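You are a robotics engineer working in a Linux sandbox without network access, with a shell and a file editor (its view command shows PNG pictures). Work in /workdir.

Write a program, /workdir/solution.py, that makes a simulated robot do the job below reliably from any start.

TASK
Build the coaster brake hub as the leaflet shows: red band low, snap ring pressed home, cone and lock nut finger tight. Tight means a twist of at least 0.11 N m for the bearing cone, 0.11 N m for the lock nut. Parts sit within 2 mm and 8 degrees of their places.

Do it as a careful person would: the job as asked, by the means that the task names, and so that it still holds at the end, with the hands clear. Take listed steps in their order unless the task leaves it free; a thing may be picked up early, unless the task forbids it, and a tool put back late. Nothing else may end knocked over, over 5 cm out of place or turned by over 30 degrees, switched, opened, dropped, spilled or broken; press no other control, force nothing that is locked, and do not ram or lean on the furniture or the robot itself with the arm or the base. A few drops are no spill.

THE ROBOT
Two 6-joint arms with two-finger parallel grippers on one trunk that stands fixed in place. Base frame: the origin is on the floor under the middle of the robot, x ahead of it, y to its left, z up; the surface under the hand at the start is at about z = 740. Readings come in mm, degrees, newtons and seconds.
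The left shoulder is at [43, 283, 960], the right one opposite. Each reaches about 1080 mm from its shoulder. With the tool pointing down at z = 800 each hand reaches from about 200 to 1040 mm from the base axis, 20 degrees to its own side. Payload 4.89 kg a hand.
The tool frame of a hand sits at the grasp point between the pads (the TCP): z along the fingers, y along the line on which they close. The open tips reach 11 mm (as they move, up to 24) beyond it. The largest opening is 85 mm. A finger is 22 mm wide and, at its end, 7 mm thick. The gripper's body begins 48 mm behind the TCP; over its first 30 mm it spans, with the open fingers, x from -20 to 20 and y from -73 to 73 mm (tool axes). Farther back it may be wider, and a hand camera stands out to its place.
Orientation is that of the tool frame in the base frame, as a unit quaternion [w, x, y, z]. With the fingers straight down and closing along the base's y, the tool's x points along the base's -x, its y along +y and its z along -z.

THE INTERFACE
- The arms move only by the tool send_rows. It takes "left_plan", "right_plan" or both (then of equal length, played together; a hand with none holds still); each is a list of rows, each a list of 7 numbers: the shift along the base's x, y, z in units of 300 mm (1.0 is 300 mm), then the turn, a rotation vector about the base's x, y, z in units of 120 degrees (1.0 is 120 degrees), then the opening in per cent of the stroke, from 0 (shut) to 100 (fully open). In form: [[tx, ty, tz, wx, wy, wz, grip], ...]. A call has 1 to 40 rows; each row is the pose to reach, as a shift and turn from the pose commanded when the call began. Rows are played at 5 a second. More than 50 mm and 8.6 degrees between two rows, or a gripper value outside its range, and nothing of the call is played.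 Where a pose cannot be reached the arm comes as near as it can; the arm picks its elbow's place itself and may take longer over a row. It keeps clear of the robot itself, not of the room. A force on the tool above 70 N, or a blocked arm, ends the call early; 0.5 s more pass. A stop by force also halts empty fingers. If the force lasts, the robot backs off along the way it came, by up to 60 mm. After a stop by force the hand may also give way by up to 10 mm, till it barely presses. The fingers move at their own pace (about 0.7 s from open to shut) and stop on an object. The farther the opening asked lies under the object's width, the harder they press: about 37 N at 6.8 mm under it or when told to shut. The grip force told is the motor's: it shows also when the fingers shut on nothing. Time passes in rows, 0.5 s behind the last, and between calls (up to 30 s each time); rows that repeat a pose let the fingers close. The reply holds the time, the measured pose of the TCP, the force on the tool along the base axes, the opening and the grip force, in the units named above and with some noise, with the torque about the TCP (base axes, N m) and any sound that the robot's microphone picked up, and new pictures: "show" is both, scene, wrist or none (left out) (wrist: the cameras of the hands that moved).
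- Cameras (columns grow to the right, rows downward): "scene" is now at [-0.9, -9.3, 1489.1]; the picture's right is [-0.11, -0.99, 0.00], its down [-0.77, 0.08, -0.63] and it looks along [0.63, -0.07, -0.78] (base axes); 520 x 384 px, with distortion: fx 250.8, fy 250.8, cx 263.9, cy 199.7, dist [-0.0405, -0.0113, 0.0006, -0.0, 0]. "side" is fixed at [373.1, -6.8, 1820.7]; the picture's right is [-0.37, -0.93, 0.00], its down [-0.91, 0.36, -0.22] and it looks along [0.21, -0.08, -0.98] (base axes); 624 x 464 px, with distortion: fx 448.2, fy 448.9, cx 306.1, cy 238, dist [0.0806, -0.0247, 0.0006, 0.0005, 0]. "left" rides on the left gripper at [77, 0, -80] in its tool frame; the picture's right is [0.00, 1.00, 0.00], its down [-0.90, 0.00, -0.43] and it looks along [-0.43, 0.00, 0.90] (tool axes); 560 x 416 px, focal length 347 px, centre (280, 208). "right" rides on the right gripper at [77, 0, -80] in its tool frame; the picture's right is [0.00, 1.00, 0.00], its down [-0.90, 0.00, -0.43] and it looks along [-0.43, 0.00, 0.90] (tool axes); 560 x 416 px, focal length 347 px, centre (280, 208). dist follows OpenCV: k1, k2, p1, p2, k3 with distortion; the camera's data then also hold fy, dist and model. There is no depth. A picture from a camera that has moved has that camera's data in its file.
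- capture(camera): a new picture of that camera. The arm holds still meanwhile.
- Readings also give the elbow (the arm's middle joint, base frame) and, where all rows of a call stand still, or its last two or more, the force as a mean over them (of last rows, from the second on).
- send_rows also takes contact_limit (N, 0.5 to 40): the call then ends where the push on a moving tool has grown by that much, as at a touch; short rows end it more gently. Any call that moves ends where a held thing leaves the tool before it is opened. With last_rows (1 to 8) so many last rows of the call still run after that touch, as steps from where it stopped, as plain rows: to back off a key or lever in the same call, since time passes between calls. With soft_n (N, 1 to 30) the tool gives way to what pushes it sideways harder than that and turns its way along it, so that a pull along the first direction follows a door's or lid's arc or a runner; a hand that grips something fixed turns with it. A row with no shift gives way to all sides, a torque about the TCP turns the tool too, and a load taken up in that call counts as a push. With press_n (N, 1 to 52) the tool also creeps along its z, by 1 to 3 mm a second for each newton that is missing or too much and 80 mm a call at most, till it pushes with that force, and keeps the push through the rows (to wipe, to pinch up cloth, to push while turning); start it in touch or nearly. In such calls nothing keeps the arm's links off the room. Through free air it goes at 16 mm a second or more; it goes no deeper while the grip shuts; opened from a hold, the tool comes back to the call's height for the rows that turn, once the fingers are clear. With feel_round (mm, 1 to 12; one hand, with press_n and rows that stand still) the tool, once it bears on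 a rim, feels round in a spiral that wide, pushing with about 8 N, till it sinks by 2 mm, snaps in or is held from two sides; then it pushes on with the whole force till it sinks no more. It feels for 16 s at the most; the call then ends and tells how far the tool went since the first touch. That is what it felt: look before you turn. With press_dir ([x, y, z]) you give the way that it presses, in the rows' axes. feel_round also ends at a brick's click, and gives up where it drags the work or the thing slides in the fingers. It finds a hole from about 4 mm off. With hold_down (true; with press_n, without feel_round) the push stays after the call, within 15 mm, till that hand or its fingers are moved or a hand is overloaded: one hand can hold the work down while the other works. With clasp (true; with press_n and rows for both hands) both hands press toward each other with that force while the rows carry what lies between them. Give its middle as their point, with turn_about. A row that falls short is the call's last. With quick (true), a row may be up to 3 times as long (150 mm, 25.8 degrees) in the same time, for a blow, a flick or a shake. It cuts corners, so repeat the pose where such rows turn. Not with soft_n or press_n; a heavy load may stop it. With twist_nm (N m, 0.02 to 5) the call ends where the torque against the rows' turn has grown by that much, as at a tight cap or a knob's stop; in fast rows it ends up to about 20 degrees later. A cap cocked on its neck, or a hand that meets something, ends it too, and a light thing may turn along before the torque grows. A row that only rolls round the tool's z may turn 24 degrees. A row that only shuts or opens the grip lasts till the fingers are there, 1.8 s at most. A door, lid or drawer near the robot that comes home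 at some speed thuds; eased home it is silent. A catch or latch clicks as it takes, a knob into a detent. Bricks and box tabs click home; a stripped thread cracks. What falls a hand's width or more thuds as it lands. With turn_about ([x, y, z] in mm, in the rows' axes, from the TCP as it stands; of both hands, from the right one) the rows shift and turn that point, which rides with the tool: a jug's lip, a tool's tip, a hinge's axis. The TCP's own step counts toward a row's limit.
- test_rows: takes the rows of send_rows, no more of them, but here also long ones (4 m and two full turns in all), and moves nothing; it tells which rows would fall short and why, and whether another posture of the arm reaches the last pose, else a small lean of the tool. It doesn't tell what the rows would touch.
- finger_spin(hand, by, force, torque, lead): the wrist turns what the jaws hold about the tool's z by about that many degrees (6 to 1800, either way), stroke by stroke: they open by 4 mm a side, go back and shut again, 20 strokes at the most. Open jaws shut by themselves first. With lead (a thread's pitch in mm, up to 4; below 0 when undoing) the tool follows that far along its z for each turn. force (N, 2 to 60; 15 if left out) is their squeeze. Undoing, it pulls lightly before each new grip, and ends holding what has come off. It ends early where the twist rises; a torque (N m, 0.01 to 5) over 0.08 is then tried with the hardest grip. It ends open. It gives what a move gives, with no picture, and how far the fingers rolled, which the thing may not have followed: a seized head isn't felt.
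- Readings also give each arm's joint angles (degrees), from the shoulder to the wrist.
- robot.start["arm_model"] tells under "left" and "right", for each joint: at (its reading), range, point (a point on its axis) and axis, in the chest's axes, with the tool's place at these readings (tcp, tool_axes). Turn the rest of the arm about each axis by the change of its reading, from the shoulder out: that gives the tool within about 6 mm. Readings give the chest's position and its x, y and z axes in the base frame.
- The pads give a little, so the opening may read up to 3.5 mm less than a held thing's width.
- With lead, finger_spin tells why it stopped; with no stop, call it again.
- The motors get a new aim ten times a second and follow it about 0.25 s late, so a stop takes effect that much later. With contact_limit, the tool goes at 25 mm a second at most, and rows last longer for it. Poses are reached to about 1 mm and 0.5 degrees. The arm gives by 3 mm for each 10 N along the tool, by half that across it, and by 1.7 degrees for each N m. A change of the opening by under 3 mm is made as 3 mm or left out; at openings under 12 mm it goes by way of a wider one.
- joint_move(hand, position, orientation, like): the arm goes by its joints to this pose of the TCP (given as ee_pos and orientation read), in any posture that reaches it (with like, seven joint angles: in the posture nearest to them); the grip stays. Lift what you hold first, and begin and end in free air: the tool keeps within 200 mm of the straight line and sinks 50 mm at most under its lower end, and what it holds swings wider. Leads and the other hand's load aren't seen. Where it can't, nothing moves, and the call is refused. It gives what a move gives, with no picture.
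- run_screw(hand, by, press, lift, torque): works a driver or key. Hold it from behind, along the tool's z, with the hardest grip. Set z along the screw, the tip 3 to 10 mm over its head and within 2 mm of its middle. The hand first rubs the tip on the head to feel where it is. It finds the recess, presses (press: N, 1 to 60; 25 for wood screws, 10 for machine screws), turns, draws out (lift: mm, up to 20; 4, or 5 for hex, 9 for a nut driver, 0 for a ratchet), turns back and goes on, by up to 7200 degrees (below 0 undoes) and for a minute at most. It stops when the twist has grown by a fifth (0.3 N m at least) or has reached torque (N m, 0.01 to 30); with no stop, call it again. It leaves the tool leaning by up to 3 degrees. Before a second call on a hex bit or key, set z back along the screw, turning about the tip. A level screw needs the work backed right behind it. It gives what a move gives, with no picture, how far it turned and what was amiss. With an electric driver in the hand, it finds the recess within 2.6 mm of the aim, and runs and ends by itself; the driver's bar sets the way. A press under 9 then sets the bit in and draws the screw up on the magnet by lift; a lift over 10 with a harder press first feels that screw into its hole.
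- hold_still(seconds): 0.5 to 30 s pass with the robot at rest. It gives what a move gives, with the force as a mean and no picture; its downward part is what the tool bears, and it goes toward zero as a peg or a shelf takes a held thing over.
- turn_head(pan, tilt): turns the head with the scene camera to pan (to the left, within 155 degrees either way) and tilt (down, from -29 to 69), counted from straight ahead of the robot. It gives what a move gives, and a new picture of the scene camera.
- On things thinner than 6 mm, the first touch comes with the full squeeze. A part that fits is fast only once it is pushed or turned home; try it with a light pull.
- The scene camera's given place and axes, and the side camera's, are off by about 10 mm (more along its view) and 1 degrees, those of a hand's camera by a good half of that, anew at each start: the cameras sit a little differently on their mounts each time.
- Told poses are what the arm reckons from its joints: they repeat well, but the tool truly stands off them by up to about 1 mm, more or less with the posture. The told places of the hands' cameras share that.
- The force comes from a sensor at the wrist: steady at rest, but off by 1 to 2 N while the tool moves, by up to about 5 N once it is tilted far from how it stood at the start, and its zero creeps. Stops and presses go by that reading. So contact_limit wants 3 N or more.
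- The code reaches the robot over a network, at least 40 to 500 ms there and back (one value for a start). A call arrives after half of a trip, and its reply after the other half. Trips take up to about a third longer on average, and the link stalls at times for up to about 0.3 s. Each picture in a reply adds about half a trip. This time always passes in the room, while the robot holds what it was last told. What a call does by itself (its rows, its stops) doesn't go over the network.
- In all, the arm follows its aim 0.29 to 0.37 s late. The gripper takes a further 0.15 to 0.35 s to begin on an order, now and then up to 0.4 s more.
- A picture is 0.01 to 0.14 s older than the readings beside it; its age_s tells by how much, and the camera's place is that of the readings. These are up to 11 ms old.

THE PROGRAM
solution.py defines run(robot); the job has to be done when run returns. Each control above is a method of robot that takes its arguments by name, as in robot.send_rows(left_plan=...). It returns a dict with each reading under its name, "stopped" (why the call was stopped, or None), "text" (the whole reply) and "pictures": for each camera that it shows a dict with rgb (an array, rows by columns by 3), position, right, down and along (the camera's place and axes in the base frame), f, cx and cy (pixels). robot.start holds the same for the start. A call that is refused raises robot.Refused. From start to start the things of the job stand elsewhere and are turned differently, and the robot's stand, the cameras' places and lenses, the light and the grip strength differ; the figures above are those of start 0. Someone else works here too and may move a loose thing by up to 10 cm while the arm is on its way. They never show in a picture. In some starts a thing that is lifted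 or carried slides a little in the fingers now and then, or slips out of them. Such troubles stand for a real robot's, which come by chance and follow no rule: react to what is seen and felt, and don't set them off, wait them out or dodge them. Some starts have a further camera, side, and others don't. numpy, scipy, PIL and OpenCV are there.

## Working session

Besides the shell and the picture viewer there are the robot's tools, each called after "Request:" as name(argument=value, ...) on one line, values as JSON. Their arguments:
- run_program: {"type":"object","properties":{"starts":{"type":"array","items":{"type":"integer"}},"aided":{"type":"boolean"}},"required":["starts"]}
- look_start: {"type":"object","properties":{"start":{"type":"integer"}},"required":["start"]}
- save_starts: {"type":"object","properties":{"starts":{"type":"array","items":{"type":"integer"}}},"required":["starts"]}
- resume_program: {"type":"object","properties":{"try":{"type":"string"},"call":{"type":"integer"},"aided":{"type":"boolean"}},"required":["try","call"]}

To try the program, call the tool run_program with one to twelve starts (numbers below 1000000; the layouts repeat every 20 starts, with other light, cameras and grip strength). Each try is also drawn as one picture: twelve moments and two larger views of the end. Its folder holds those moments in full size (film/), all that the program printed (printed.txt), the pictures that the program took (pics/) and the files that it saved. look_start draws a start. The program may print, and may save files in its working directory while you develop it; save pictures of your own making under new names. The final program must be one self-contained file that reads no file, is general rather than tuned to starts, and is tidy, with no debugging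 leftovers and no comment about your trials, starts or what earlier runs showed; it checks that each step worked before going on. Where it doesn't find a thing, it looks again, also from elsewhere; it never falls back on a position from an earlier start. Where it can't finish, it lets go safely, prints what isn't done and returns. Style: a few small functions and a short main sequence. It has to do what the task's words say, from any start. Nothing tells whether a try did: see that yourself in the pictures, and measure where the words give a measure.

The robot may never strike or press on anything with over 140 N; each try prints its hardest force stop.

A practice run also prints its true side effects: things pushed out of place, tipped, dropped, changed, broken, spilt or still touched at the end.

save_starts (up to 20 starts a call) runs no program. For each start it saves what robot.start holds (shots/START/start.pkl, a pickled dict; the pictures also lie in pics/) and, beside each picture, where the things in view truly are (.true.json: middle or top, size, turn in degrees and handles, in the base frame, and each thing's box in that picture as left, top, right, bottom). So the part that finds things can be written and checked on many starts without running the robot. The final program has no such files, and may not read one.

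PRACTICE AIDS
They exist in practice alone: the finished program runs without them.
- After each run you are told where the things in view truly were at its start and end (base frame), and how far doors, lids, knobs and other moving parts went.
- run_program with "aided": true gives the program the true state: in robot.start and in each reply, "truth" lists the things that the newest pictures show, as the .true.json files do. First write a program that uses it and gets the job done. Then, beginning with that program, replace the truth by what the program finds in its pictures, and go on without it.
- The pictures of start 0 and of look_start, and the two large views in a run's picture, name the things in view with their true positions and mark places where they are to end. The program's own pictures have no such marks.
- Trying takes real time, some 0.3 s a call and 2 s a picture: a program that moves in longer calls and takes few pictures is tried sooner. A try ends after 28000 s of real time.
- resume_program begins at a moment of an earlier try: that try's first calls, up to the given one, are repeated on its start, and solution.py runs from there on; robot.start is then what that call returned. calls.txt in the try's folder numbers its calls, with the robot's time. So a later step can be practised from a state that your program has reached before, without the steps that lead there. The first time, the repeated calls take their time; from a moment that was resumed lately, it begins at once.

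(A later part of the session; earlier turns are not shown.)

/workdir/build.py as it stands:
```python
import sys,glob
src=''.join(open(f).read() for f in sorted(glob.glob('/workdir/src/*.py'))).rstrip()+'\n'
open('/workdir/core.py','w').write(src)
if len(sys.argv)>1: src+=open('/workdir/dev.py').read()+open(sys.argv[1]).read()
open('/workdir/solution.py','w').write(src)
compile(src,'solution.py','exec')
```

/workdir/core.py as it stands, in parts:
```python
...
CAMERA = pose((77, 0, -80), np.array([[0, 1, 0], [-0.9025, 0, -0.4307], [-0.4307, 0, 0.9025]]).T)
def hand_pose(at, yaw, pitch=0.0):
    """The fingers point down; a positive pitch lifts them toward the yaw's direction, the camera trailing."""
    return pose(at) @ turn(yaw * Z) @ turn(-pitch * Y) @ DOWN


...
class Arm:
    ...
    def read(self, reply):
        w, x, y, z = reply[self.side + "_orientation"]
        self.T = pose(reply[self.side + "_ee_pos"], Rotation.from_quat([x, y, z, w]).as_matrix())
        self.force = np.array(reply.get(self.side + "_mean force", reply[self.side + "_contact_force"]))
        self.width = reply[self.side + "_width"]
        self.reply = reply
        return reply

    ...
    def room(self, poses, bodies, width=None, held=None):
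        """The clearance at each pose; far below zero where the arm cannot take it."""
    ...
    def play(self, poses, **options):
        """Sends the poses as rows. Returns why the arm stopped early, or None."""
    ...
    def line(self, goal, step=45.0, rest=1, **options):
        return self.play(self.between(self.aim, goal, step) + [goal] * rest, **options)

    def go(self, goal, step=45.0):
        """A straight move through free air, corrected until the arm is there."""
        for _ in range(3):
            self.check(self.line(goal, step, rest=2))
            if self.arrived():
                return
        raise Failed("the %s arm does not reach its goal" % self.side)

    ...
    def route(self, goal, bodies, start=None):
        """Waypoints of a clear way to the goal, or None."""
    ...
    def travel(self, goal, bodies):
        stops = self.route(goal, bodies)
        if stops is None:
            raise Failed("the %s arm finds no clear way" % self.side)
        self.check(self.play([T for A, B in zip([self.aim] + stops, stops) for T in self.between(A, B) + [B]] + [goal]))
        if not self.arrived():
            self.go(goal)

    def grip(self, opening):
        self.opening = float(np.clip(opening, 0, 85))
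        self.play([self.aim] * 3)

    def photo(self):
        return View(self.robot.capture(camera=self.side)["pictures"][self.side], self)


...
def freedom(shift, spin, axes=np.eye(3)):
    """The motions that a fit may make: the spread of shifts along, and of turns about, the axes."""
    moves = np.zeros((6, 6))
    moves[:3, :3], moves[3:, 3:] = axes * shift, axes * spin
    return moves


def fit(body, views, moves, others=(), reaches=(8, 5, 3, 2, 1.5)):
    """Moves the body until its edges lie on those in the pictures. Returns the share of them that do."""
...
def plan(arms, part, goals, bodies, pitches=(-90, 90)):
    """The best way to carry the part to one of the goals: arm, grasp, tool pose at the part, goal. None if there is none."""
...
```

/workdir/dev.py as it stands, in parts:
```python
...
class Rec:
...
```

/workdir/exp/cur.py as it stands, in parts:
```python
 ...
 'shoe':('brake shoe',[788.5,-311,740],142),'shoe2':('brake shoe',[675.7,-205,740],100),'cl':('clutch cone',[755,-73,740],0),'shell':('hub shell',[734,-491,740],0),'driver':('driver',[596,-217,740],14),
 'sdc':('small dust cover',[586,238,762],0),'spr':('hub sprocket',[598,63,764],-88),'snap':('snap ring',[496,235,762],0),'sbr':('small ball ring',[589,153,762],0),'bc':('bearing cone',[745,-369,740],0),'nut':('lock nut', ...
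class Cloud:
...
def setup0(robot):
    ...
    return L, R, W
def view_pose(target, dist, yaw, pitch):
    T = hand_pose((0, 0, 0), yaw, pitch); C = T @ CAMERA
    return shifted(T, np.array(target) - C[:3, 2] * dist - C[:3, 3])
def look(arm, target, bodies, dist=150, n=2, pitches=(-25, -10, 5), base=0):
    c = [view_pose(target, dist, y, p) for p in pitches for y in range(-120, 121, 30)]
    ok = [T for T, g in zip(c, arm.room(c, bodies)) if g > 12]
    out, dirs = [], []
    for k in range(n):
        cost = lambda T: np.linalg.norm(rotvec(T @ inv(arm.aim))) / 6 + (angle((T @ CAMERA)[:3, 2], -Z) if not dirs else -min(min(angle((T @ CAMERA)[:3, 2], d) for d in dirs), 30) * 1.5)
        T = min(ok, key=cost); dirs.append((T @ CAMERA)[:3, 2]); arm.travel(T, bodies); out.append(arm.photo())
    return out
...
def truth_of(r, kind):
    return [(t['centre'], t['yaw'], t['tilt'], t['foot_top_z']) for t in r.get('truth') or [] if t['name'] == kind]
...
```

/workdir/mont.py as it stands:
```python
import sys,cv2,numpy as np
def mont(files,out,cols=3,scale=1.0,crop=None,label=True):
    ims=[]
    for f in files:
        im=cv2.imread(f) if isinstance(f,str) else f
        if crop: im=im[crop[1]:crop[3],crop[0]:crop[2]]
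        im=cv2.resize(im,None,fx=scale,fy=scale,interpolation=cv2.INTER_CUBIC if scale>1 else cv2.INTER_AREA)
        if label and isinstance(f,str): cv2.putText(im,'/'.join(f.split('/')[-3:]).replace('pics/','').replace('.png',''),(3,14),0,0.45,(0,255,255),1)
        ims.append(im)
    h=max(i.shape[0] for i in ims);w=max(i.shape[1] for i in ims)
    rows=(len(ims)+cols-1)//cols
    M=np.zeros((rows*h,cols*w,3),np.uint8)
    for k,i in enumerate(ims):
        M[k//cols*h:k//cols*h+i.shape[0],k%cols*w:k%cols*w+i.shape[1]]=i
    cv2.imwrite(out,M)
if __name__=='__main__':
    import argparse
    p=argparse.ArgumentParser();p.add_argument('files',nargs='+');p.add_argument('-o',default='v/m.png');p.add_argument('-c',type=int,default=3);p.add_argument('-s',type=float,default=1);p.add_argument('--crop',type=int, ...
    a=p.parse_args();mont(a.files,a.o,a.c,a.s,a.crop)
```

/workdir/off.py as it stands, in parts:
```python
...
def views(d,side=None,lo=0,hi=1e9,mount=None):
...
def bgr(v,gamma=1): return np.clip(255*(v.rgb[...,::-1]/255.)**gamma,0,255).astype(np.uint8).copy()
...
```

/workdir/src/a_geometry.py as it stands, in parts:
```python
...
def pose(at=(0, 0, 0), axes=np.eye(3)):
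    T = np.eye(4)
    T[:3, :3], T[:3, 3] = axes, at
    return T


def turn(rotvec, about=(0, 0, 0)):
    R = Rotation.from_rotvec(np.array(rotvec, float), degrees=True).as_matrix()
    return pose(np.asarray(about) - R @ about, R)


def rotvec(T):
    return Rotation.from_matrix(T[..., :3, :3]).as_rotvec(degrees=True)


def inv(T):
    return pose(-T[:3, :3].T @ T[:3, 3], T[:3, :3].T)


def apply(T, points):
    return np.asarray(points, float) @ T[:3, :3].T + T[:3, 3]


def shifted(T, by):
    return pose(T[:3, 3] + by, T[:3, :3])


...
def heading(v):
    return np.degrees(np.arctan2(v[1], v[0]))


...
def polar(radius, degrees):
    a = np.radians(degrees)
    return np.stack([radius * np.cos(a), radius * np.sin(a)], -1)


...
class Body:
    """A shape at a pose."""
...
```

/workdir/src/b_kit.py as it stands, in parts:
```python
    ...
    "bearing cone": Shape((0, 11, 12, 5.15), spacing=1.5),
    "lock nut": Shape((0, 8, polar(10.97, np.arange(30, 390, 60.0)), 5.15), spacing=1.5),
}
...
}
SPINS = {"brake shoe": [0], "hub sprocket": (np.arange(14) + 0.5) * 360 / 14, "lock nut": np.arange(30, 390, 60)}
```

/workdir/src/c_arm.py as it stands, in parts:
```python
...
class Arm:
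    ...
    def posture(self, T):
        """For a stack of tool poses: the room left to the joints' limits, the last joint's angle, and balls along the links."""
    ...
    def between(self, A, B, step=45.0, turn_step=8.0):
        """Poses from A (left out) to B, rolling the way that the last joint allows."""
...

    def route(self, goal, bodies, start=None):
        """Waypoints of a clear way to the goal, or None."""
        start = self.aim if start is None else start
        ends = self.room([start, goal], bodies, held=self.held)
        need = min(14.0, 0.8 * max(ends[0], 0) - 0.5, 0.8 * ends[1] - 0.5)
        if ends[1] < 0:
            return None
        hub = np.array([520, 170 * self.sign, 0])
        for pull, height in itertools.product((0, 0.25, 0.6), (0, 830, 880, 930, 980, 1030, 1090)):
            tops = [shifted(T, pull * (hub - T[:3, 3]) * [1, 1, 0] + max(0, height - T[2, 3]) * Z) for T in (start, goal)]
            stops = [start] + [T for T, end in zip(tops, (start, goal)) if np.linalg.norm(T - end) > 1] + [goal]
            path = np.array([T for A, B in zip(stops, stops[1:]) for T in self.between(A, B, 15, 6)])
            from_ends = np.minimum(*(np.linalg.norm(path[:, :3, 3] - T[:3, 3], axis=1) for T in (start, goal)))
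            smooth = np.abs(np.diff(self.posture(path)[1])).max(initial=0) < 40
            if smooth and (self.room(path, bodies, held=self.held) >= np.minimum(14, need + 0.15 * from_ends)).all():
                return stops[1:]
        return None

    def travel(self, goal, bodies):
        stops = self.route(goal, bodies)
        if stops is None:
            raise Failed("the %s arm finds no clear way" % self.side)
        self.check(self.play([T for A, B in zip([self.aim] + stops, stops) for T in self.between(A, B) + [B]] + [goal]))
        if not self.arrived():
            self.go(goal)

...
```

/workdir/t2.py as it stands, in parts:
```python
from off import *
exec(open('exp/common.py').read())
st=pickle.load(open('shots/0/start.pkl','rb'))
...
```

```bash
cd /workdir && python3 - <<'E'
s=open('src/b_kit.py').read()
s=s.replace('polar(10.97, np.arange(30, 390, 60.0))','polar(10.97, np.arange(0, 360, 60.0))').replace('(np.arange(14) + 0.5) * 360 / 14, "lock nut": np.arange(30, 390, 60)','np.arange(14) * 360 / 14, "lock nut": np.arange(0, 360, 60)')
open('src/b_kit.py','w').write(s)
s=open('exp/common.py').read()
s=s.replace('''def view_pose(target, dist, yaw, pitch):
    T = hand_pose((0, 0, 0), yaw, pitch); C = T @ CAMERA
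    return shifted(T, np.array(target) - C[:3, 2] * dist - C[:3, 3])''','''def view_pose(target, dist, yaw, pitch, above=0):
    T = hand_pose((0, 0, 0), yaw, pitch); C = T @ CAMERA @ turn(above * X)
    return shifted(T, np.array(target) - C[:3, 2] * dist - C[:3, 3])''').replace("[495,-512,758],-23","[495,-512,758],-53")
s+='''
def park(arm, W):
    P = hand_pose((400, 520 * arm.sign, 1100), 0)
    if np.linalg.norm(arm.aim - P) > 5: arm.travel(P, list(W.values()))
def refresh(robot, W, key):
    b = W[key]; ts = [t for t in robot.capture(camera='scene')['truth'] if t['name'] == b.kind]
    if ts:
        t = min(ts, key=lambda t: np.linalg.norm(t['centre'] - b.middle))
        if np.linalg.norm(t['centre'] - b.middle) > 6:
            T = turn((t['yaw'] + 90 * key.startswith('shoe')) * Z); b.T = shifted(T, t['centre'] - apply(T, b.shape.middle)); print('  moved', b.T[:3, 3]); return True
def observe(L, R, target, bodies, n=1):
    o = bodies + [Cloud(R)]; yaws = []
    for k in range(n):
        c = [(y, view_pose(target, d, y, p, 15)) for d in (115, 135, 160, 200) for p in (50, 40, 30) for y in (-60, -45, -90, -20, -120, 0) if all(abs(y - u) > 40 for u in yaws)]
        for (y, T), g in zip(c, L.room([T for _, T in c], o)):
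            if g > 8 and L.route(T, o): L.travel(T, o); L.photo(); yaws.append(y); break
def pick(robot, arms, W, key, goals, pitches=(-90, 90)):
    b = W[key]; rest = [v for k, v in W.items() if k != key]; R = arms[0]
    while True:
        V = look(R, b.middle, list(W.values()))
        if not refresh(robot, W, key): break
    print(key, 'fit %.2f' % fit(b, V, freedom([3, 3, 1], [.01, .01, 10]), rest), b.T[:3, 3], heading(b.T[:3, 0]))
    arm, g, G, goal = plan(arms, b, goals, rest, pitches)
    print('  plan', g.pitch, inv(g.T)[:3, 3], heading(-G[:3, 0]), heading(-(goal @ inv(b.T) @ G)[:3, 0]))
    R.grip(g.width + 9)
    R.travel(shifted(G, 45 * Z), list(W.values())); R.go(G, 12); R.grip(0); R.opening = g.width - 8
    held = Body(b.kind, inv(R.T) @ b.T); print('  width', R.width, 'held', held.T[:3, 3], R.force)
    R.photo()
    R.go(shifted(R.aim, 40 * Z), 10); R.held = held
    return g, goal
def inhand(R):
    v = R.photo(); m = Body(R.held.kind, v.tool @ R.held.T); m0 = m.T; s = fit(m, [v], freedom([1, .5, 1], [.3, 2, .3], v.tool[:3, :3]))
    print('  in hand %.2f' % s, (m.T[:3, 3] - m0[:3, 3]) @ v.tool[:3, :3], rotvec(m.T @ inv(m0)) @ v.tool[:3, :3]); return inv(v.tool) @ m.T
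def lower(R, goal, tol=1.2, press=4):
    for k in range(4):
        r = R.line(shifted(R.aim, -(R.aim[2, 3] - goal[2, 3] + 1) * Z), 4, contact_limit=8)
        print('  down', bool(r), R.T[:3, 3] - goal[:3, 3], R.force)
        if R.T[2, 3] - goal[2, 3] < tol: return
        z = R.T[2, 3]
        r = R.play([R.aim] * 2, press_n=press, feel_round=3, press_dir=[0, 0, -1])
        print('  feel', r, R.T[:3, 3] - goal[:3, 3], R.force)
        if R.T[2, 3] - goal[2, 3] < tol or z - R.T[2, 3] < 0.8: return
def release(robot, R, g, kind, top=960):
    R.grip(g.width + 8); R.held = None
    R.go(shifted(R.aim, 15 * Z), 5); R.go(shifted(R.aim, max(top - R.aim[2, 3], 10) * Z))
    print('  truth', [t for t in truth_of(robot.capture(camera='scene'), kind)])
'''
open('exp/common.py','w').write(s)
E
cat > exp/m2.py <<'E'
def run(robot):
    robot = Rec(robot); L, R, W = setup0(robot)
    A = W['fix'].T = pose([550.6, -161.0, 740]) @ turn(90 * Z)
    for key, z in (('ldc', 34), ('lbr', 38), ('spring', 56)): W[key].T = A @ pose((0, 0, z))
    R.opening = 23
    for key, seat in (('shoe', 44), ('shoe2', 44), ('cl', 66)):
        park(L, W); b = W[key]; rest = [v for k, v in W.items() if k != key]
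        goals = [A @ pose((0, 0, seat)) @ turn(y * Z) for y in {'shoe': [90], 'shoe2': [-90]}.get(key, range(0, 360, 15))]
        g, goal = pick(robot, [R], W, key, goals)
        held = inhand(R); tool = goal @ inv(R.held.T)
        out = goal[:3, 0] * key.startswith('shoe')
        R.travel(shifted(tool, (162 - seat) * Z + 6 * out), rest)
        observe(L, R, (R.T @ R.held.T @ pose(b.shape.middle))[:3, 3], rest, 2)
        park(L, W)
        if out.any():
            R.go(shifted(tool, 6 * out + 20 * Z), 15); R.go(shifted(tool, 2 * out + 2 * Z), 4)
            print('  in', R.line(shifted(R.aim, -4 * out), 0.7, contact_limit=4), R.T[:3, 3] - tool[:3, 3], R.force)
            print('  dn', R.line(shifted(R.aim, -4 * Z), 0.7, contact_limit=5), R.T[:3, 3] - tool[:3, 3], R.force)
        else:
            lower(R, tool)
        inhand(R)
        release(robot, R, g, b.kind); b.T = goal
        V = look(R, A[:3, 3] + 60 * Z, list(W.values()), 150, 2, (20, 35))
E
cat exp/common.py exp/m2.py > exp/cur.py; python3 build.py exp/cur.py
```

```text
(no output)
```

Request:
resume_program(try="009_start0", call=107, aided=true)

```text
start 0: the program crashed; ended at 254 s after 32 calls; force stops 0; side effects: none; picture: runs/011_start0/film.png
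truly, at the start (base frame, mm): large dust cover middle [503.0, 60.0, 764.0], turned -88.0 degrees; large ball ring middle [499.0, 150.0, 765.0], turned -88.0 degrees; clutch spring middle [462.0, -23.0, 747.0], turned 69.0 degrees; brake shoe middle [674.0, -195.0, 753.0], turned 10.0 degrees; brake shoe middle [780.0, -304.0, 753.0], turned 52.0 degrees; clutch cone middle [755.0, -73.0, 752.0], turned -117.0 degrees; hub shell middle [734.0, -491.0, 775.0], turned -154.0 degrees; large ball ring middle [669.0, 151.0, 765.0], turned -88.0 degrees; driver middle [596.0, -217.0, 760.0], turned -105.0 degrees; small dust cover middle [586.0, 238.0, 763.0], turned -88.0 degrees; hub sprocket middle [598.0, 63.0, 765.0], turned -88.0 degrees; small ball ring middle [589.0, 153.0, 764.0], turned -88.0 degrees; snap ring middle [496.0, 235.0, 764.0], turned -88.0 degrees; bearing cone middle [745.0, -369.0, 745.0], turned -168.0 degrees; lock nut middle [495.0, -512.0, 762.0], turned -83.0 degrees; ring board middle [582.0, 150.0, 753.0], turned -88.0 degrees
truly, at the end (base frame, mm): large dust cover middle [551.0, -160.0, 776.0], turned -27.0 degrees; large ball ring middle [550.0, -160.0, 781.0], turned -44.0 degrees; clutch spring middle [550.0, -161.0, 803.0], turned 136.0 degrees; brake shoe middle [674.0, -195.0, 753.0], turned 10.0 degrees; brake shoe middle [541.0, -160.0, 798.0], turned 89.0 degrees; clutch cone middle [755.0, -73.0, 752.0], turned -117.0 degrees; hub shell middle [734.0, -491.0, 775.0], turned -154.0 degrees; large ball ring middle [669.0, 151.0, 765.0], turned -88.0 degrees; driver middle [596.0, -217.0, 760.0], turned -105.0 degrees; small dust cover middle [586.0, 238.0, 763.0], turned -88.0 degrees; hub sprocket middle [598.0, 63.0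, 765.0], turned -88.0 degrees; small ball ring middle [589.0, 153.0, 764.0], turned -88.0 degrees; snap ring middle [496.0, 235.0, 764.0], turned -88.0 degrees; bearing cone middle [745.0, -369.0, 745.0], turned -168.0 degrees; lock nut middle [495.0, -512.0, 762.0], turned -83.0 degrees; hub parts board middle [573.0, -437.0, 754.0], turned -83.0 degrees
left [ 5.14 -0.31 -0.59 -0.15 -0.08 -0.15]
right [-3.08  2.64 12.99  0.05  0.44  0.08]
  moved [ 739.5  -227.85  740.  ]
shoe fit 0.67 [ 740.33 -229.02  739.66] 151.34870144900398
  plan 14 [-5.03  0.   35.14] -28.651308509380772 -2.6637357095634346e-14
  width 31.6 held [-4.4   0.13 35.28] [ 0.63 -0.61  0.37]
  in hand 0.55 [ 0.75 -0.38  0.13] [0.02 1.58 0.02]
  in None [1.38 0.36 2.06] [-2.8  2.5 -0.3]
  dn stopped in row 6 (right hand): the force on the tool changed by as much as was asked; the commanded pose now lies on the row's line, as far along as the tool got [1.58 0.36 0.06] [-3.2  0.3  0.1]
  in hand 0.57 [ 0.65 -0.35  0.23] [0.02 1.6  0.02]
  truth [([674.0, -195.0, 753.0], 10.0, 0, [740.0, 766.0]), ([541.0, -160.0, 798.0], 89.0, 0, [785.0, 811.0])]
Traceback (most recent call last):
  File "solution.py", line 738, in run
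    g, goal = pick(robot, [R], W, key, goals)
              ~~~~^^^^^^^^^^^^^^^^^^^^^^^^^^^
  File "solution.py", line 703, in pick
    V = look(R, b.middle, list(W.values()))
  File "solution.py", line 672, in look
    T = min(ok, key=cost); dirs.append((T @ CAMERA)[:3, 2]); arm.travel(T, bodies); out.append(arm.photo())
                                                             ~~~~~~~~~~^^^^^^^^^^^
  File "solution.py", line 414, in travel
    raise Failed("the %s arm finds no clear way" % self.side)
<run_path>.Failed: the right arm finds no clear way
```

```bash
cd /workdir && cut -c1-200 runs/011_start0/log.txt | tail -22; cat > t2.py <<'E'
from off import *
import sys
V=[v for v in views(sys.argv[1]) if str(v.n) in sys.argv[2:] or len(sys.argv)==2]
print([v.n for v in V])
ims=[bgr(v,0.7) for v in V]
for v,im in zip(V,ims): cv2.putText(im,str(v.n),(3,14),0,0.5,(0,255,255),1)
mont(ims,'v/m.png',3,1.0)
E
cp t2.py show.py; python3 show.py runs/011_start0
```

```text
11 13 214.7 send_rows {'right_plan': 3} [731.5, -215.2, 809.7] 40.8 [-0.6, 0.5, -0.2] [-0.08, -0.09, -0.01] 
12 16 219.6 send_rows {'right_plan': 20} [729.4, -222.7, 817.3] 40.8 [0.3, -0.1, -0.4] [0.05, 0.04, 0.04] 
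13 17 221.7 send_rows {'right_plan': 6} [729.0, -222.9, 772.6] 40.8 [0.8, -0.6, 0.2] [0.13, 0.12, 0.06] 
14 18 223.8 send_rows {'right_plan': 3} [729.0, -222.9, 772.8] 31.6 [0.9, -0.7, 0.4] [0.07, 0.11, 0.06] 
15 19 None capture {'camera': 'right'} None None None None taken
16 21 226.6 send_rows {'right_plan': 7} [728.8, -223.0, 812.4] 31.6 [0.1, -0.2, -1.2] [0.05, -0.01, 0.03] 
17 21 None capture {'camera': 'right'} None None None None taken
18 24 230.7 send_rows {'right_plan': 14} [531.9, -161.1, 935.1] 31.6 [0.5, -0.4, -0.6] [0.09, 0.05, 0.06] 
19 26 233.5 send_rows {'right_plan': 9} [532.3, -161.1, 837.2] 31.6 [0.1, -0.3, -0.1] [0.1, 0.02, 0.07] 
20 28 235.8 send_rows {'right_plan': 7} [536.1, -161.5, 819.3] 31.6 [0.4, 0.1, -0.4] [0.03, 0.05, 0.05] 
21 30 238.2 send_rows {'right_plan': 7, 'contact_limit': 4} [539.1, -160.7, 819.2] 31.6 [-2.8, 2.5, -0.3] [0.13, 0.03, 0.09] 
22 32 240.1 send_rows {'right_plan': 7, 'contact_limit': 5} [539.3, -160.7, 817.2] 31.6 [-3.2, 0.3, 0.1] [0.09, 0.08, 0.09] stopped in row 6 (right hand): the force on the tool changed by as much as w
23 32 None capture {'camera': 'right'} None None None None taken
24 34 242.4 send_rows {'right_plan': 3} [540.0, -160.7, 817.5] 40.0 [0.0, -0.5, -0.4] [0.11, 0.0, 0.07] 
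25 35 244.5 send_rows {'right_plan': 6} [540.1, -161.4, 832.1] 40.0 [0.1, -0.4, -0.6] [0.11, 0.0, 0.05] 
26 36 246.1 send_rows {'right_plan': 3} [539.3, -160.2, 832.4] 40.0 [0.8, -0.4, -0.4] [0.1, 0.1, 0.03] 
27 37 248.0 send_rows {'right_plan': 5} [539.4, -160.3, 960.4] 40.0 [0.4, -0.4, -0.7] [0.1, 0.04, 0.04] 
28 37 None capture {'camera': 'scene'} None None None None taken
29 38 250.3 send_rows {'right_plan': 5} [543.6, -161.0, 856.1] 40.0 [0.6, -0.8, 0.2] [0.18, 0.09, 0.11] 
30 39 None capture {'camera': 'right'} None None None None taken
31 40 253.2 send_rows {'right_plan': 8} [531.8, -150.1, 853.2] 40.0 [1.9, -1.3, -0.5] [0.21, 0.19, 0.14] 
32 41 None capture {'camera': 'right'} None None None None taken
[2, 4, 7, 9, 15, 17, 23, 30, 32]
```

View /workdir/v/m.png

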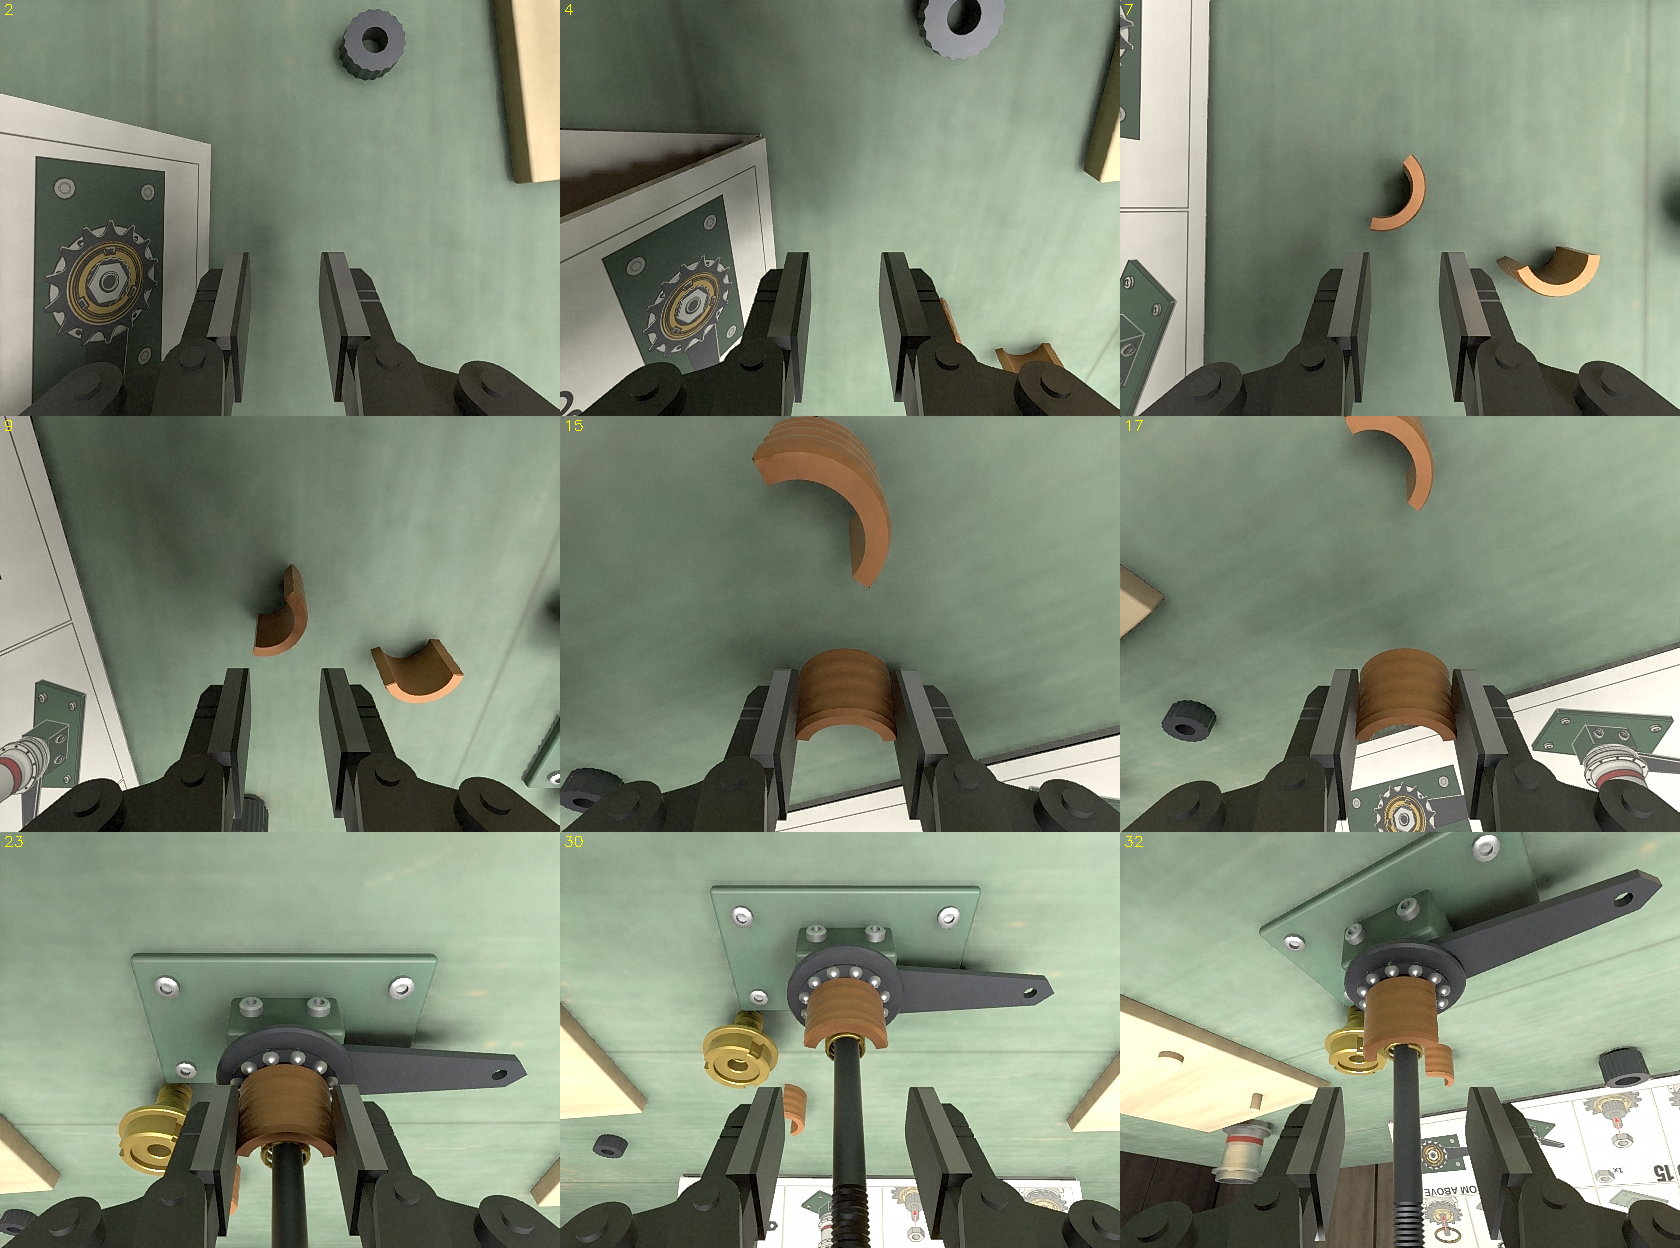

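```bash
cd /workdir && python3 - <<'E'
s=open('src/c_arm.py').read()
a=s.index('    def route('); b=s.index('    def travel(')
s=s[:a]+'''    def clear(self, A, B, bodies, need):
        """Whether the straight way from A to B keeps the gap that need asks for at each of its poses."""
        path = np.array(self.between(A, B, 12, 6))
        smooth = np.abs(np.diff(self.posture(path)[1])).max(initial=0) < 40
        return smooth and (self.room(path, bodies, held=self.held) >= need(path[:, :3, 3])).all()

    def route(self, goal, bodies):
        """Waypoints of a clear way to the goal, or None."""
        def ways_out(T, gap):
            """Per height: waypoints from T straight up, or first back along the tool, then maybe toward open ground."""
            inward = (np.array([520, 170 * self.sign, 0]) - T[:3, 3]) * [1, 1, 0]
            for back, pull in ((0, 0), (50, 0), (0, 0.3), (50, 0.6)):
                first = shifted(T, -back * T[:3, 2])
                way = [T, first, shifted(first, pull * inward + max(height - first[2, 3], 0) * Z)]
                if all(self.clear(A, B, bodies, lambda at: gap) for A, B in zip(way, way[1:])):
                    yield [T] + [B for A, B in zip(way, way[1:]) if np.linalg.norm(A - B) > 1]

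        def need(at):
            return np.minimum.reduce([np.minimum(gap + 0.15 * np.linalg.norm(at - T[:3, 3], axis=1), 14) for T, gap in ends])

        ends = [(T, min(0.75 * gap - 0.7, 12)) for T, gap in zip((self.aim, goal), self.room([self.aim, goal], bodies, held=self.held))]
        if ends[1][1] < -0.7:
            return None
        for height in (0, 830, 880, 930, 980, 1040, 1100):
            for out, back in itertools.product(*(itertools.islice(ways_out(*end), 2 + 2 * (height > 950)) for end in ends)):
                if self.clear(out[-1], back[-1], bodies, need):
                    return out[1:] + back[::-1]
        return None

'''+s[b:]
open('src/c_arm.py','w').write(s)
s=open('exp/m2.py').read()
s=s.replace("R.opening = 23","R.opening = 40; W['shoe'].T = A @ pose((0, 0, 45)) @ turn(90 * Z)").replace("(('shoe', 44), ('shoe2', 44), ('cl', 66))","(('shoe2', 45), ('cl', 66))").replace("150, 2, (20, 35)","170, 2, (20, 35)")
open('exp/m2.py','w').write(s)
E
cat exp/common.py exp/m2.py > exp/cur.py; python3 build.py exp/cur.py; tail -8 runs/011_start0/calls.txt
```

```text
132 244.5 s send_rows
133 246.1 s send_rows
134 248.0 s send_rows
135 248.2 s capture
136 250.3 s send_rows
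137 250.5 s capture
138 253.2 s send_rows
139 253.4 s capture
```

Request:
resume_program(try="011_start0", call=134, aided=true)

```text
start 0: the program ran to its end; ended at 363 s after 54 calls; force stops 0; side effects: none; picture: runs/012_start0/film.png
truly, at the start (base frame, mm): large dust cover middle [503.0, 60.0, 764.0], turned -88.0 degrees; large ball ring middle [499.0, 150.0, 765.0], turned -88.0 degrees; clutch spring middle [462.0, -23.0, 747.0], turned 69.0 degrees; brake shoe middle [674.0, -195.0, 753.0], turned 10.0 degrees; brake shoe middle [780.0, -304.0, 753.0], turned 52.0 degrees; clutch cone middle [755.0, -73.0, 752.0], turned -117.0 degrees; hub shell middle [734.0, -491.0, 775.0], turned -154.0 degrees; large ball ring middle [669.0, 151.0, 765.0], turned -88.0 degrees; driver middle [596.0, -217.0, 760.0], turned -105.0 degrees; small dust cover middle [586.0, 238.0, 763.0], turned -88.0 degrees; hub sprocket middle [598.0, 63.0, 765.0], turned -88.0 degrees; small ball ring middle [589.0, 153.0, 764.0], turned -88.0 degrees; snap ring middle [496.0, 235.0, 764.0], turned -88.0 degrees; bearing cone middle [745.0, -369.0, 745.0], turned -168.0 degrees; lock nut middle [495.0, -512.0, 762.0], turned -83.0 degrees; ring board middle [582.0, 150.0, 753.0], turned -88.0 degrees
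truly, at the end (base frame, mm): large dust cover middle [551.0, -160.0, 776.0], turned -27.0 degrees; large ball ring middle [550.0, -160.0, 781.0], turned -44.0 degrees; brake shoe middle [561.0, -159.0, 798.0], turned -91.0 degrees; brake shoe middle [539.0, -160.0, 798.0], turned 92.0 degrees; clutch cone middle [551.0, -158.0, 819.0], turned -71.0 degrees; hub shell middle [734.0, -491.0, 775.0], turned -154.0 degrees; large ball ring middle [669.0, 151.0, 765.0], turned -88.0 degrees; driver middle [596.0, -217.0, 760.0], turned -105.0 degrees; small dust cover middle [586.0, 238.0, 763.0], turned -88.0 degrees; hub sprocket middle [598.0, 63.0, 765.0], turned -88.0 degrees; small ball ring middle [589.0, 153.0, 764.0], turned -88.0 degrees; snap ring middle [496.0, 235.0, 764.0], turned -88.0 degrees; bearing cone middle [745.0, -369.0, 745.0], turned -168.0 degrees; ring board middle [582.0, 150.0, 753.0], turned -88.0 degrees; hub parts board middle [573.0, -437.0, 754.0], turned -83.0 degrees; leaflet middle [912.0, -120.0, 873.0], turned -91.0 degrees
left [ 5.14 -0.31 -0.59 -0.15 -0.08 -0.15]
right [-3.08  2.64 12.99  0.05  0.44  0.08]
shoe2 fit 0.71 [ 676.39 -205.76  739.48] 100.9303286199886
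  plan -14 [ 5.03  0.   35.14] 100.93033022764781 7.340315902506792e-16
  width 31.6 held [ 4.6   0.15 34.61] [ 0.17 -0.15  0.29]
  in hand 0.47 [-1.02 -0.21 -0.19] [ 0.   -1.11 -0.02]
  in None [-1.26 -0.13  1.88] [ 1.5  2.8 -0.1]
  dn None [-1.66  0.27 -0.82] [-0.6  3.2  4. ]
  in hand 0.27 [-0.48  0.05 -0.51] [-0.    0.26  0.  ]
  truth [([560.0, -161.0, 798.0], -91.0, 0, [785.0, 811.0]), ([540.0, -160.0, 798.0], 93.0, 0, [785.0, 811.0])]
cl fit 0.64 [755.09 -74.5  739.89] -0.02585264336938837
  plan -28 [-6.81  0.   31.97] -30.02585581686545 14.999999999999941
  width 30.8 held [-7.1   0.08 31.65] [-1.66  1.06  0.56]
  in hand 0.66 [ 0.58 -0.58 -0.18] [-0.01 -0.18 -0.01]
  down True [0.29 0.06 3.89] [-0.8  0.6  0.3]
  feel stopped in row 2 (right hand): it sank and bears again, or is held from two sides; the commanded pose is now the measured one [1.69 2.86 0.49] [-1.26  0.99  3.16]
  in hand 0.60 [ 0.51 -0.55  0.09] [-0.03  0.9  -0.02]
  truth [([551.0, -158.0, 819.0], -71.0, 0, [807.0, 831.0])]
```

```bash
cd /workdir && python3 show.py runs/012_start0; cut -c1-150 runs/012_start0/log.txt | grep -v capture | sed -n 8,22p
```

```text
[2, 4, 10, 12, 18, 25, 27, 29, 31, 37, 39, 42, 46, 52, 54]
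13 20 272.7 send_rows {'right_plan': 17} [569.6, -161.6, 933.9] 31.6 [-1.0, 0.2, -0.3] [-0.05, -0.14, -0.03] 
14 22 275.5 send_rows {'right_plan': 9} [569.3, -161.9, 837.4] 31.6 [-1.4, 0.1, 0.1] [-0.03, -0.22, -0.03] 
15 24 277.8 send_rows {'right_plan': 7} [565.6, -161.4, 818.9] 31.6 [-1.2, 0.1, 0.2] [-0.05, -0.2, -0.01] 
16 26 280.1 send_rows {'right_plan': 7, 'contact_limit': 4} [562.3, -161.3, 819.3] 31.6 [1.5, 2.8, -0.1] [-0.02, -0.17, -0.06] 
17 29 282.5 send_rows {'right_plan': 7, 'contact_limit': 5} [561.9, -160.9, 816.6] 31.6 [-0.6, 3.2, 4.0] [0.06, -0.18, -0.04] 
19 31 285.2 send_rows {'right_plan': 3} [561.9, -160.9, 816.6] 40.0 [-0.8, 0.4, 0.5] [-0.08, -0.14, -0.01] 
20 32 287.3 send_rows {'right_plan': 6} [561.6, -161.7, 830.2] 40.0 [-1.0, 0.0, -0.2] [-0.04, -0.13, -0.05] 
21 33 289.2 send_rows {'right_plan': 5} [561.7, -161.5, 960.0] 40.0 [-1.1, 0.2, 0.1] [-0.06, -0.15, -0.04] 
23 35 292.0 send_rows {'right_plan': 7} [529.2, -161.5, 870.3] 40.0 [0.6, -0.3, 0.0] [0.1, 0.1, 0.07] 
24 36 293.5 send_rows {'right_plan': 3} [529.1, -161.5, 870.3] 40.0 [0.6, -0.3, -0.4] [0.1, 0.07, 0.08] 
26 38 296.5 send_rows {'right_plan': 8} [517.1, -141.2, 862.7] 40.0 [1.5, -1.4, -0.8] [0.2, 0.1, 0.14] 
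28 42 302.1 send_rows {'right_plan': 20} [785.2, -90.3, 796.5] 40.0 [-1.7, 0.5, 1.0] [-0.17, -0.29, -0.06] 
30 44 304.8 send_rows {'right_plan': 7} [760.9, -76.8, 808.8] 40.0 [0.3, -0.4, -0.6] [0.06, 0.05, 0.01] 
33 52 310.9 send_rows {'right_plan': 3} [760.9, -76.8, 808.7] 40.0 [0.2, -0.6, -0.4] [0.11, 0.04, 0.01] 
34 54 313.2 send_rows {'right_plan': 7} [762.7, -79.4, 816.7] 40.0 [-1.7, 0.8, 0.3] [-0.17, -0.25, -0.07] 
```

View /workdir/v/m.png

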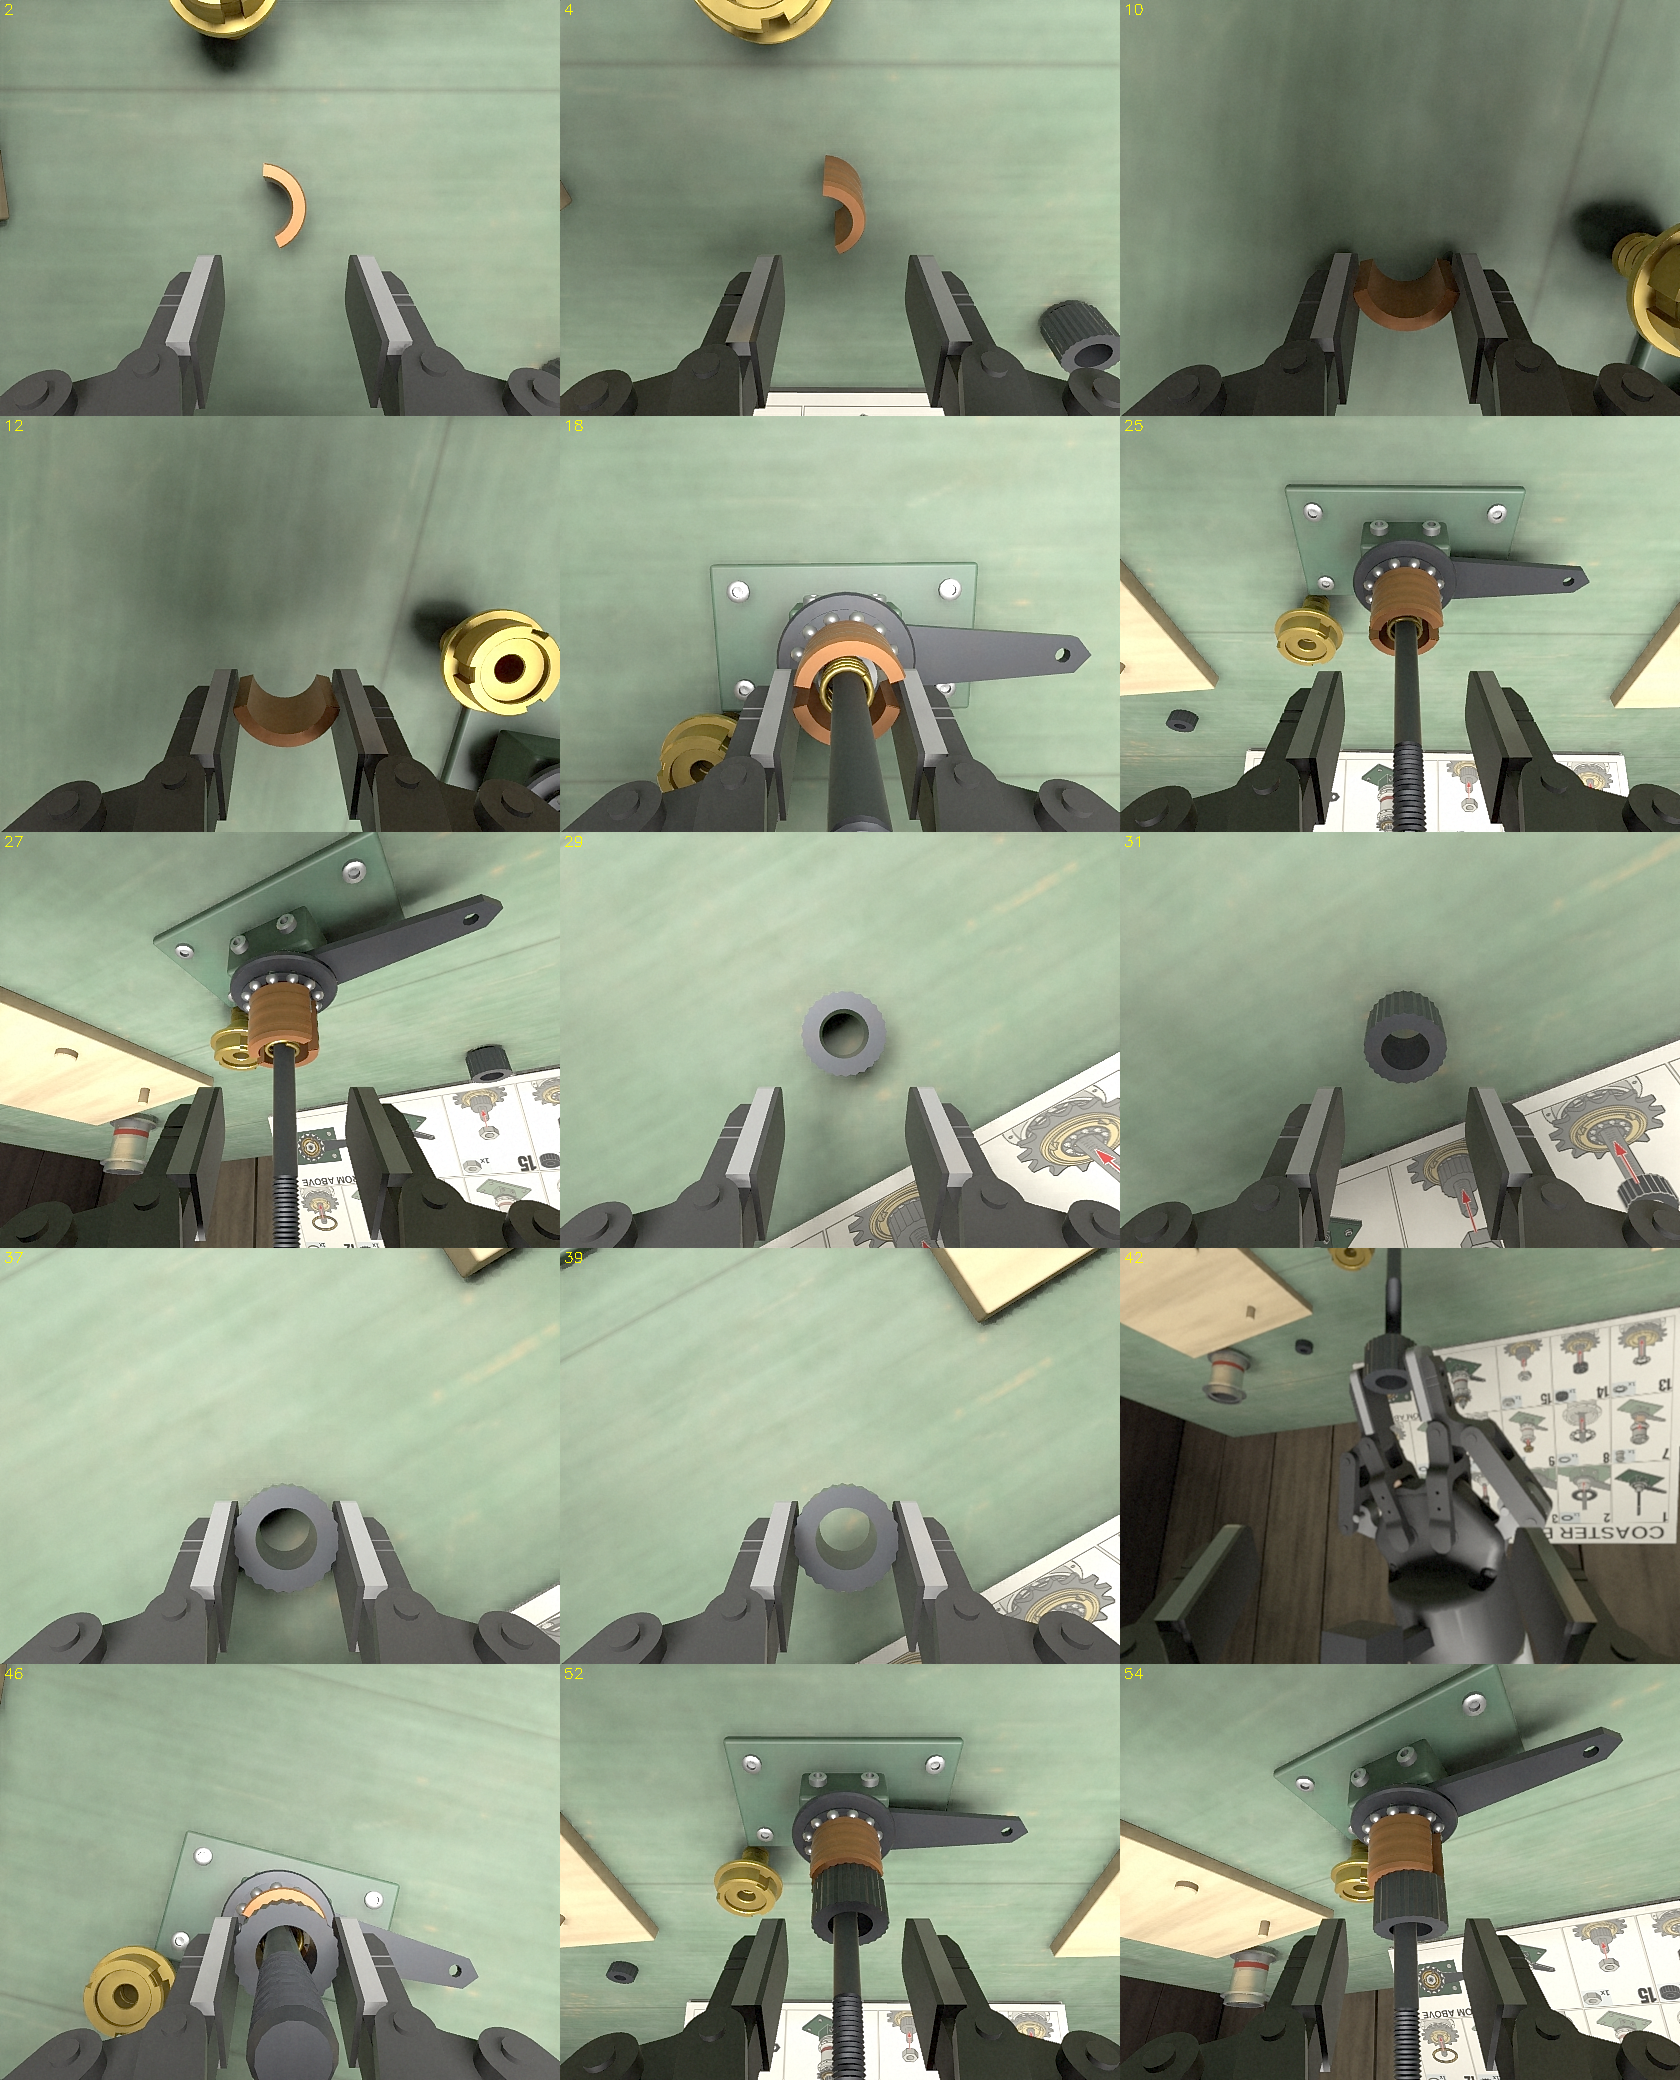

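```bash
cd /workdir && cat > exp/r2.py <<'E'
def run(robot):
    robot = Rec(robot); L, R, W = setup0(robot)
    R.opening = 40
    R.go(shifted(R.aim, -60 * R.aim[:3, 2])); home = hand_pose((550, -160, 1000), 15, 0)
    R.go(home)
    def e(): return R.T[:3, 3] - R.aim[:3, 3]
    for ax in (X, Y):
        out = []
        for d in [0.25] * 6 + [-0.25] * 8:
            R.play([shifted(R.aim, d * ax)]); out.append((R.T[:3, 3] - home[:3, 3]) @ ax)
        print('steps', np.array(out)); R.go(shifted(home, 20 * Z)); R.go(home)
    rng = np.random.default_rng(0)
    for name, step, kw in (('fast', 20, {}), ('slow', 2, {}), ('guard', 4, dict(contact_limit=8))):
        out = []
        for k in range(6):
            off = np.r_[rng.uniform(-1, 1, 2), 0]
            R.line(shifted(home, off + 20 * Z), rest=0); R.line(shifted(home, off), step, rest=1, **kw); out.append(e())
        print(name, np.array(out).T)
    out = []
    for k in range(10):
        R.line(shifted(R.aim, -3 * Z), 2, rest=0, contact_limit=8); out.append(e())
    print('down', np.array(out).T)
    out = []
    for k in range(8):
        goal = shifted(R.aim, np.r_[rng.uniform(-1, 1, 2), 0])
        R.play([shifted(goal, [*polar(r, a), 0]) for r, a in zip(np.linspace(1.2, 0.2, 12), np.arange(12) * 90)] + [goal]); out.append(e())
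    print('dither', np.array(out).T)
E
cat exp/common.py exp/r2.py > exp/cur.py; python3 build.py exp/cur.py; tail -2 runs/012_start0/calls.txt
```

```text
187 362.5 s send_rows
188 362.8 s capture
```

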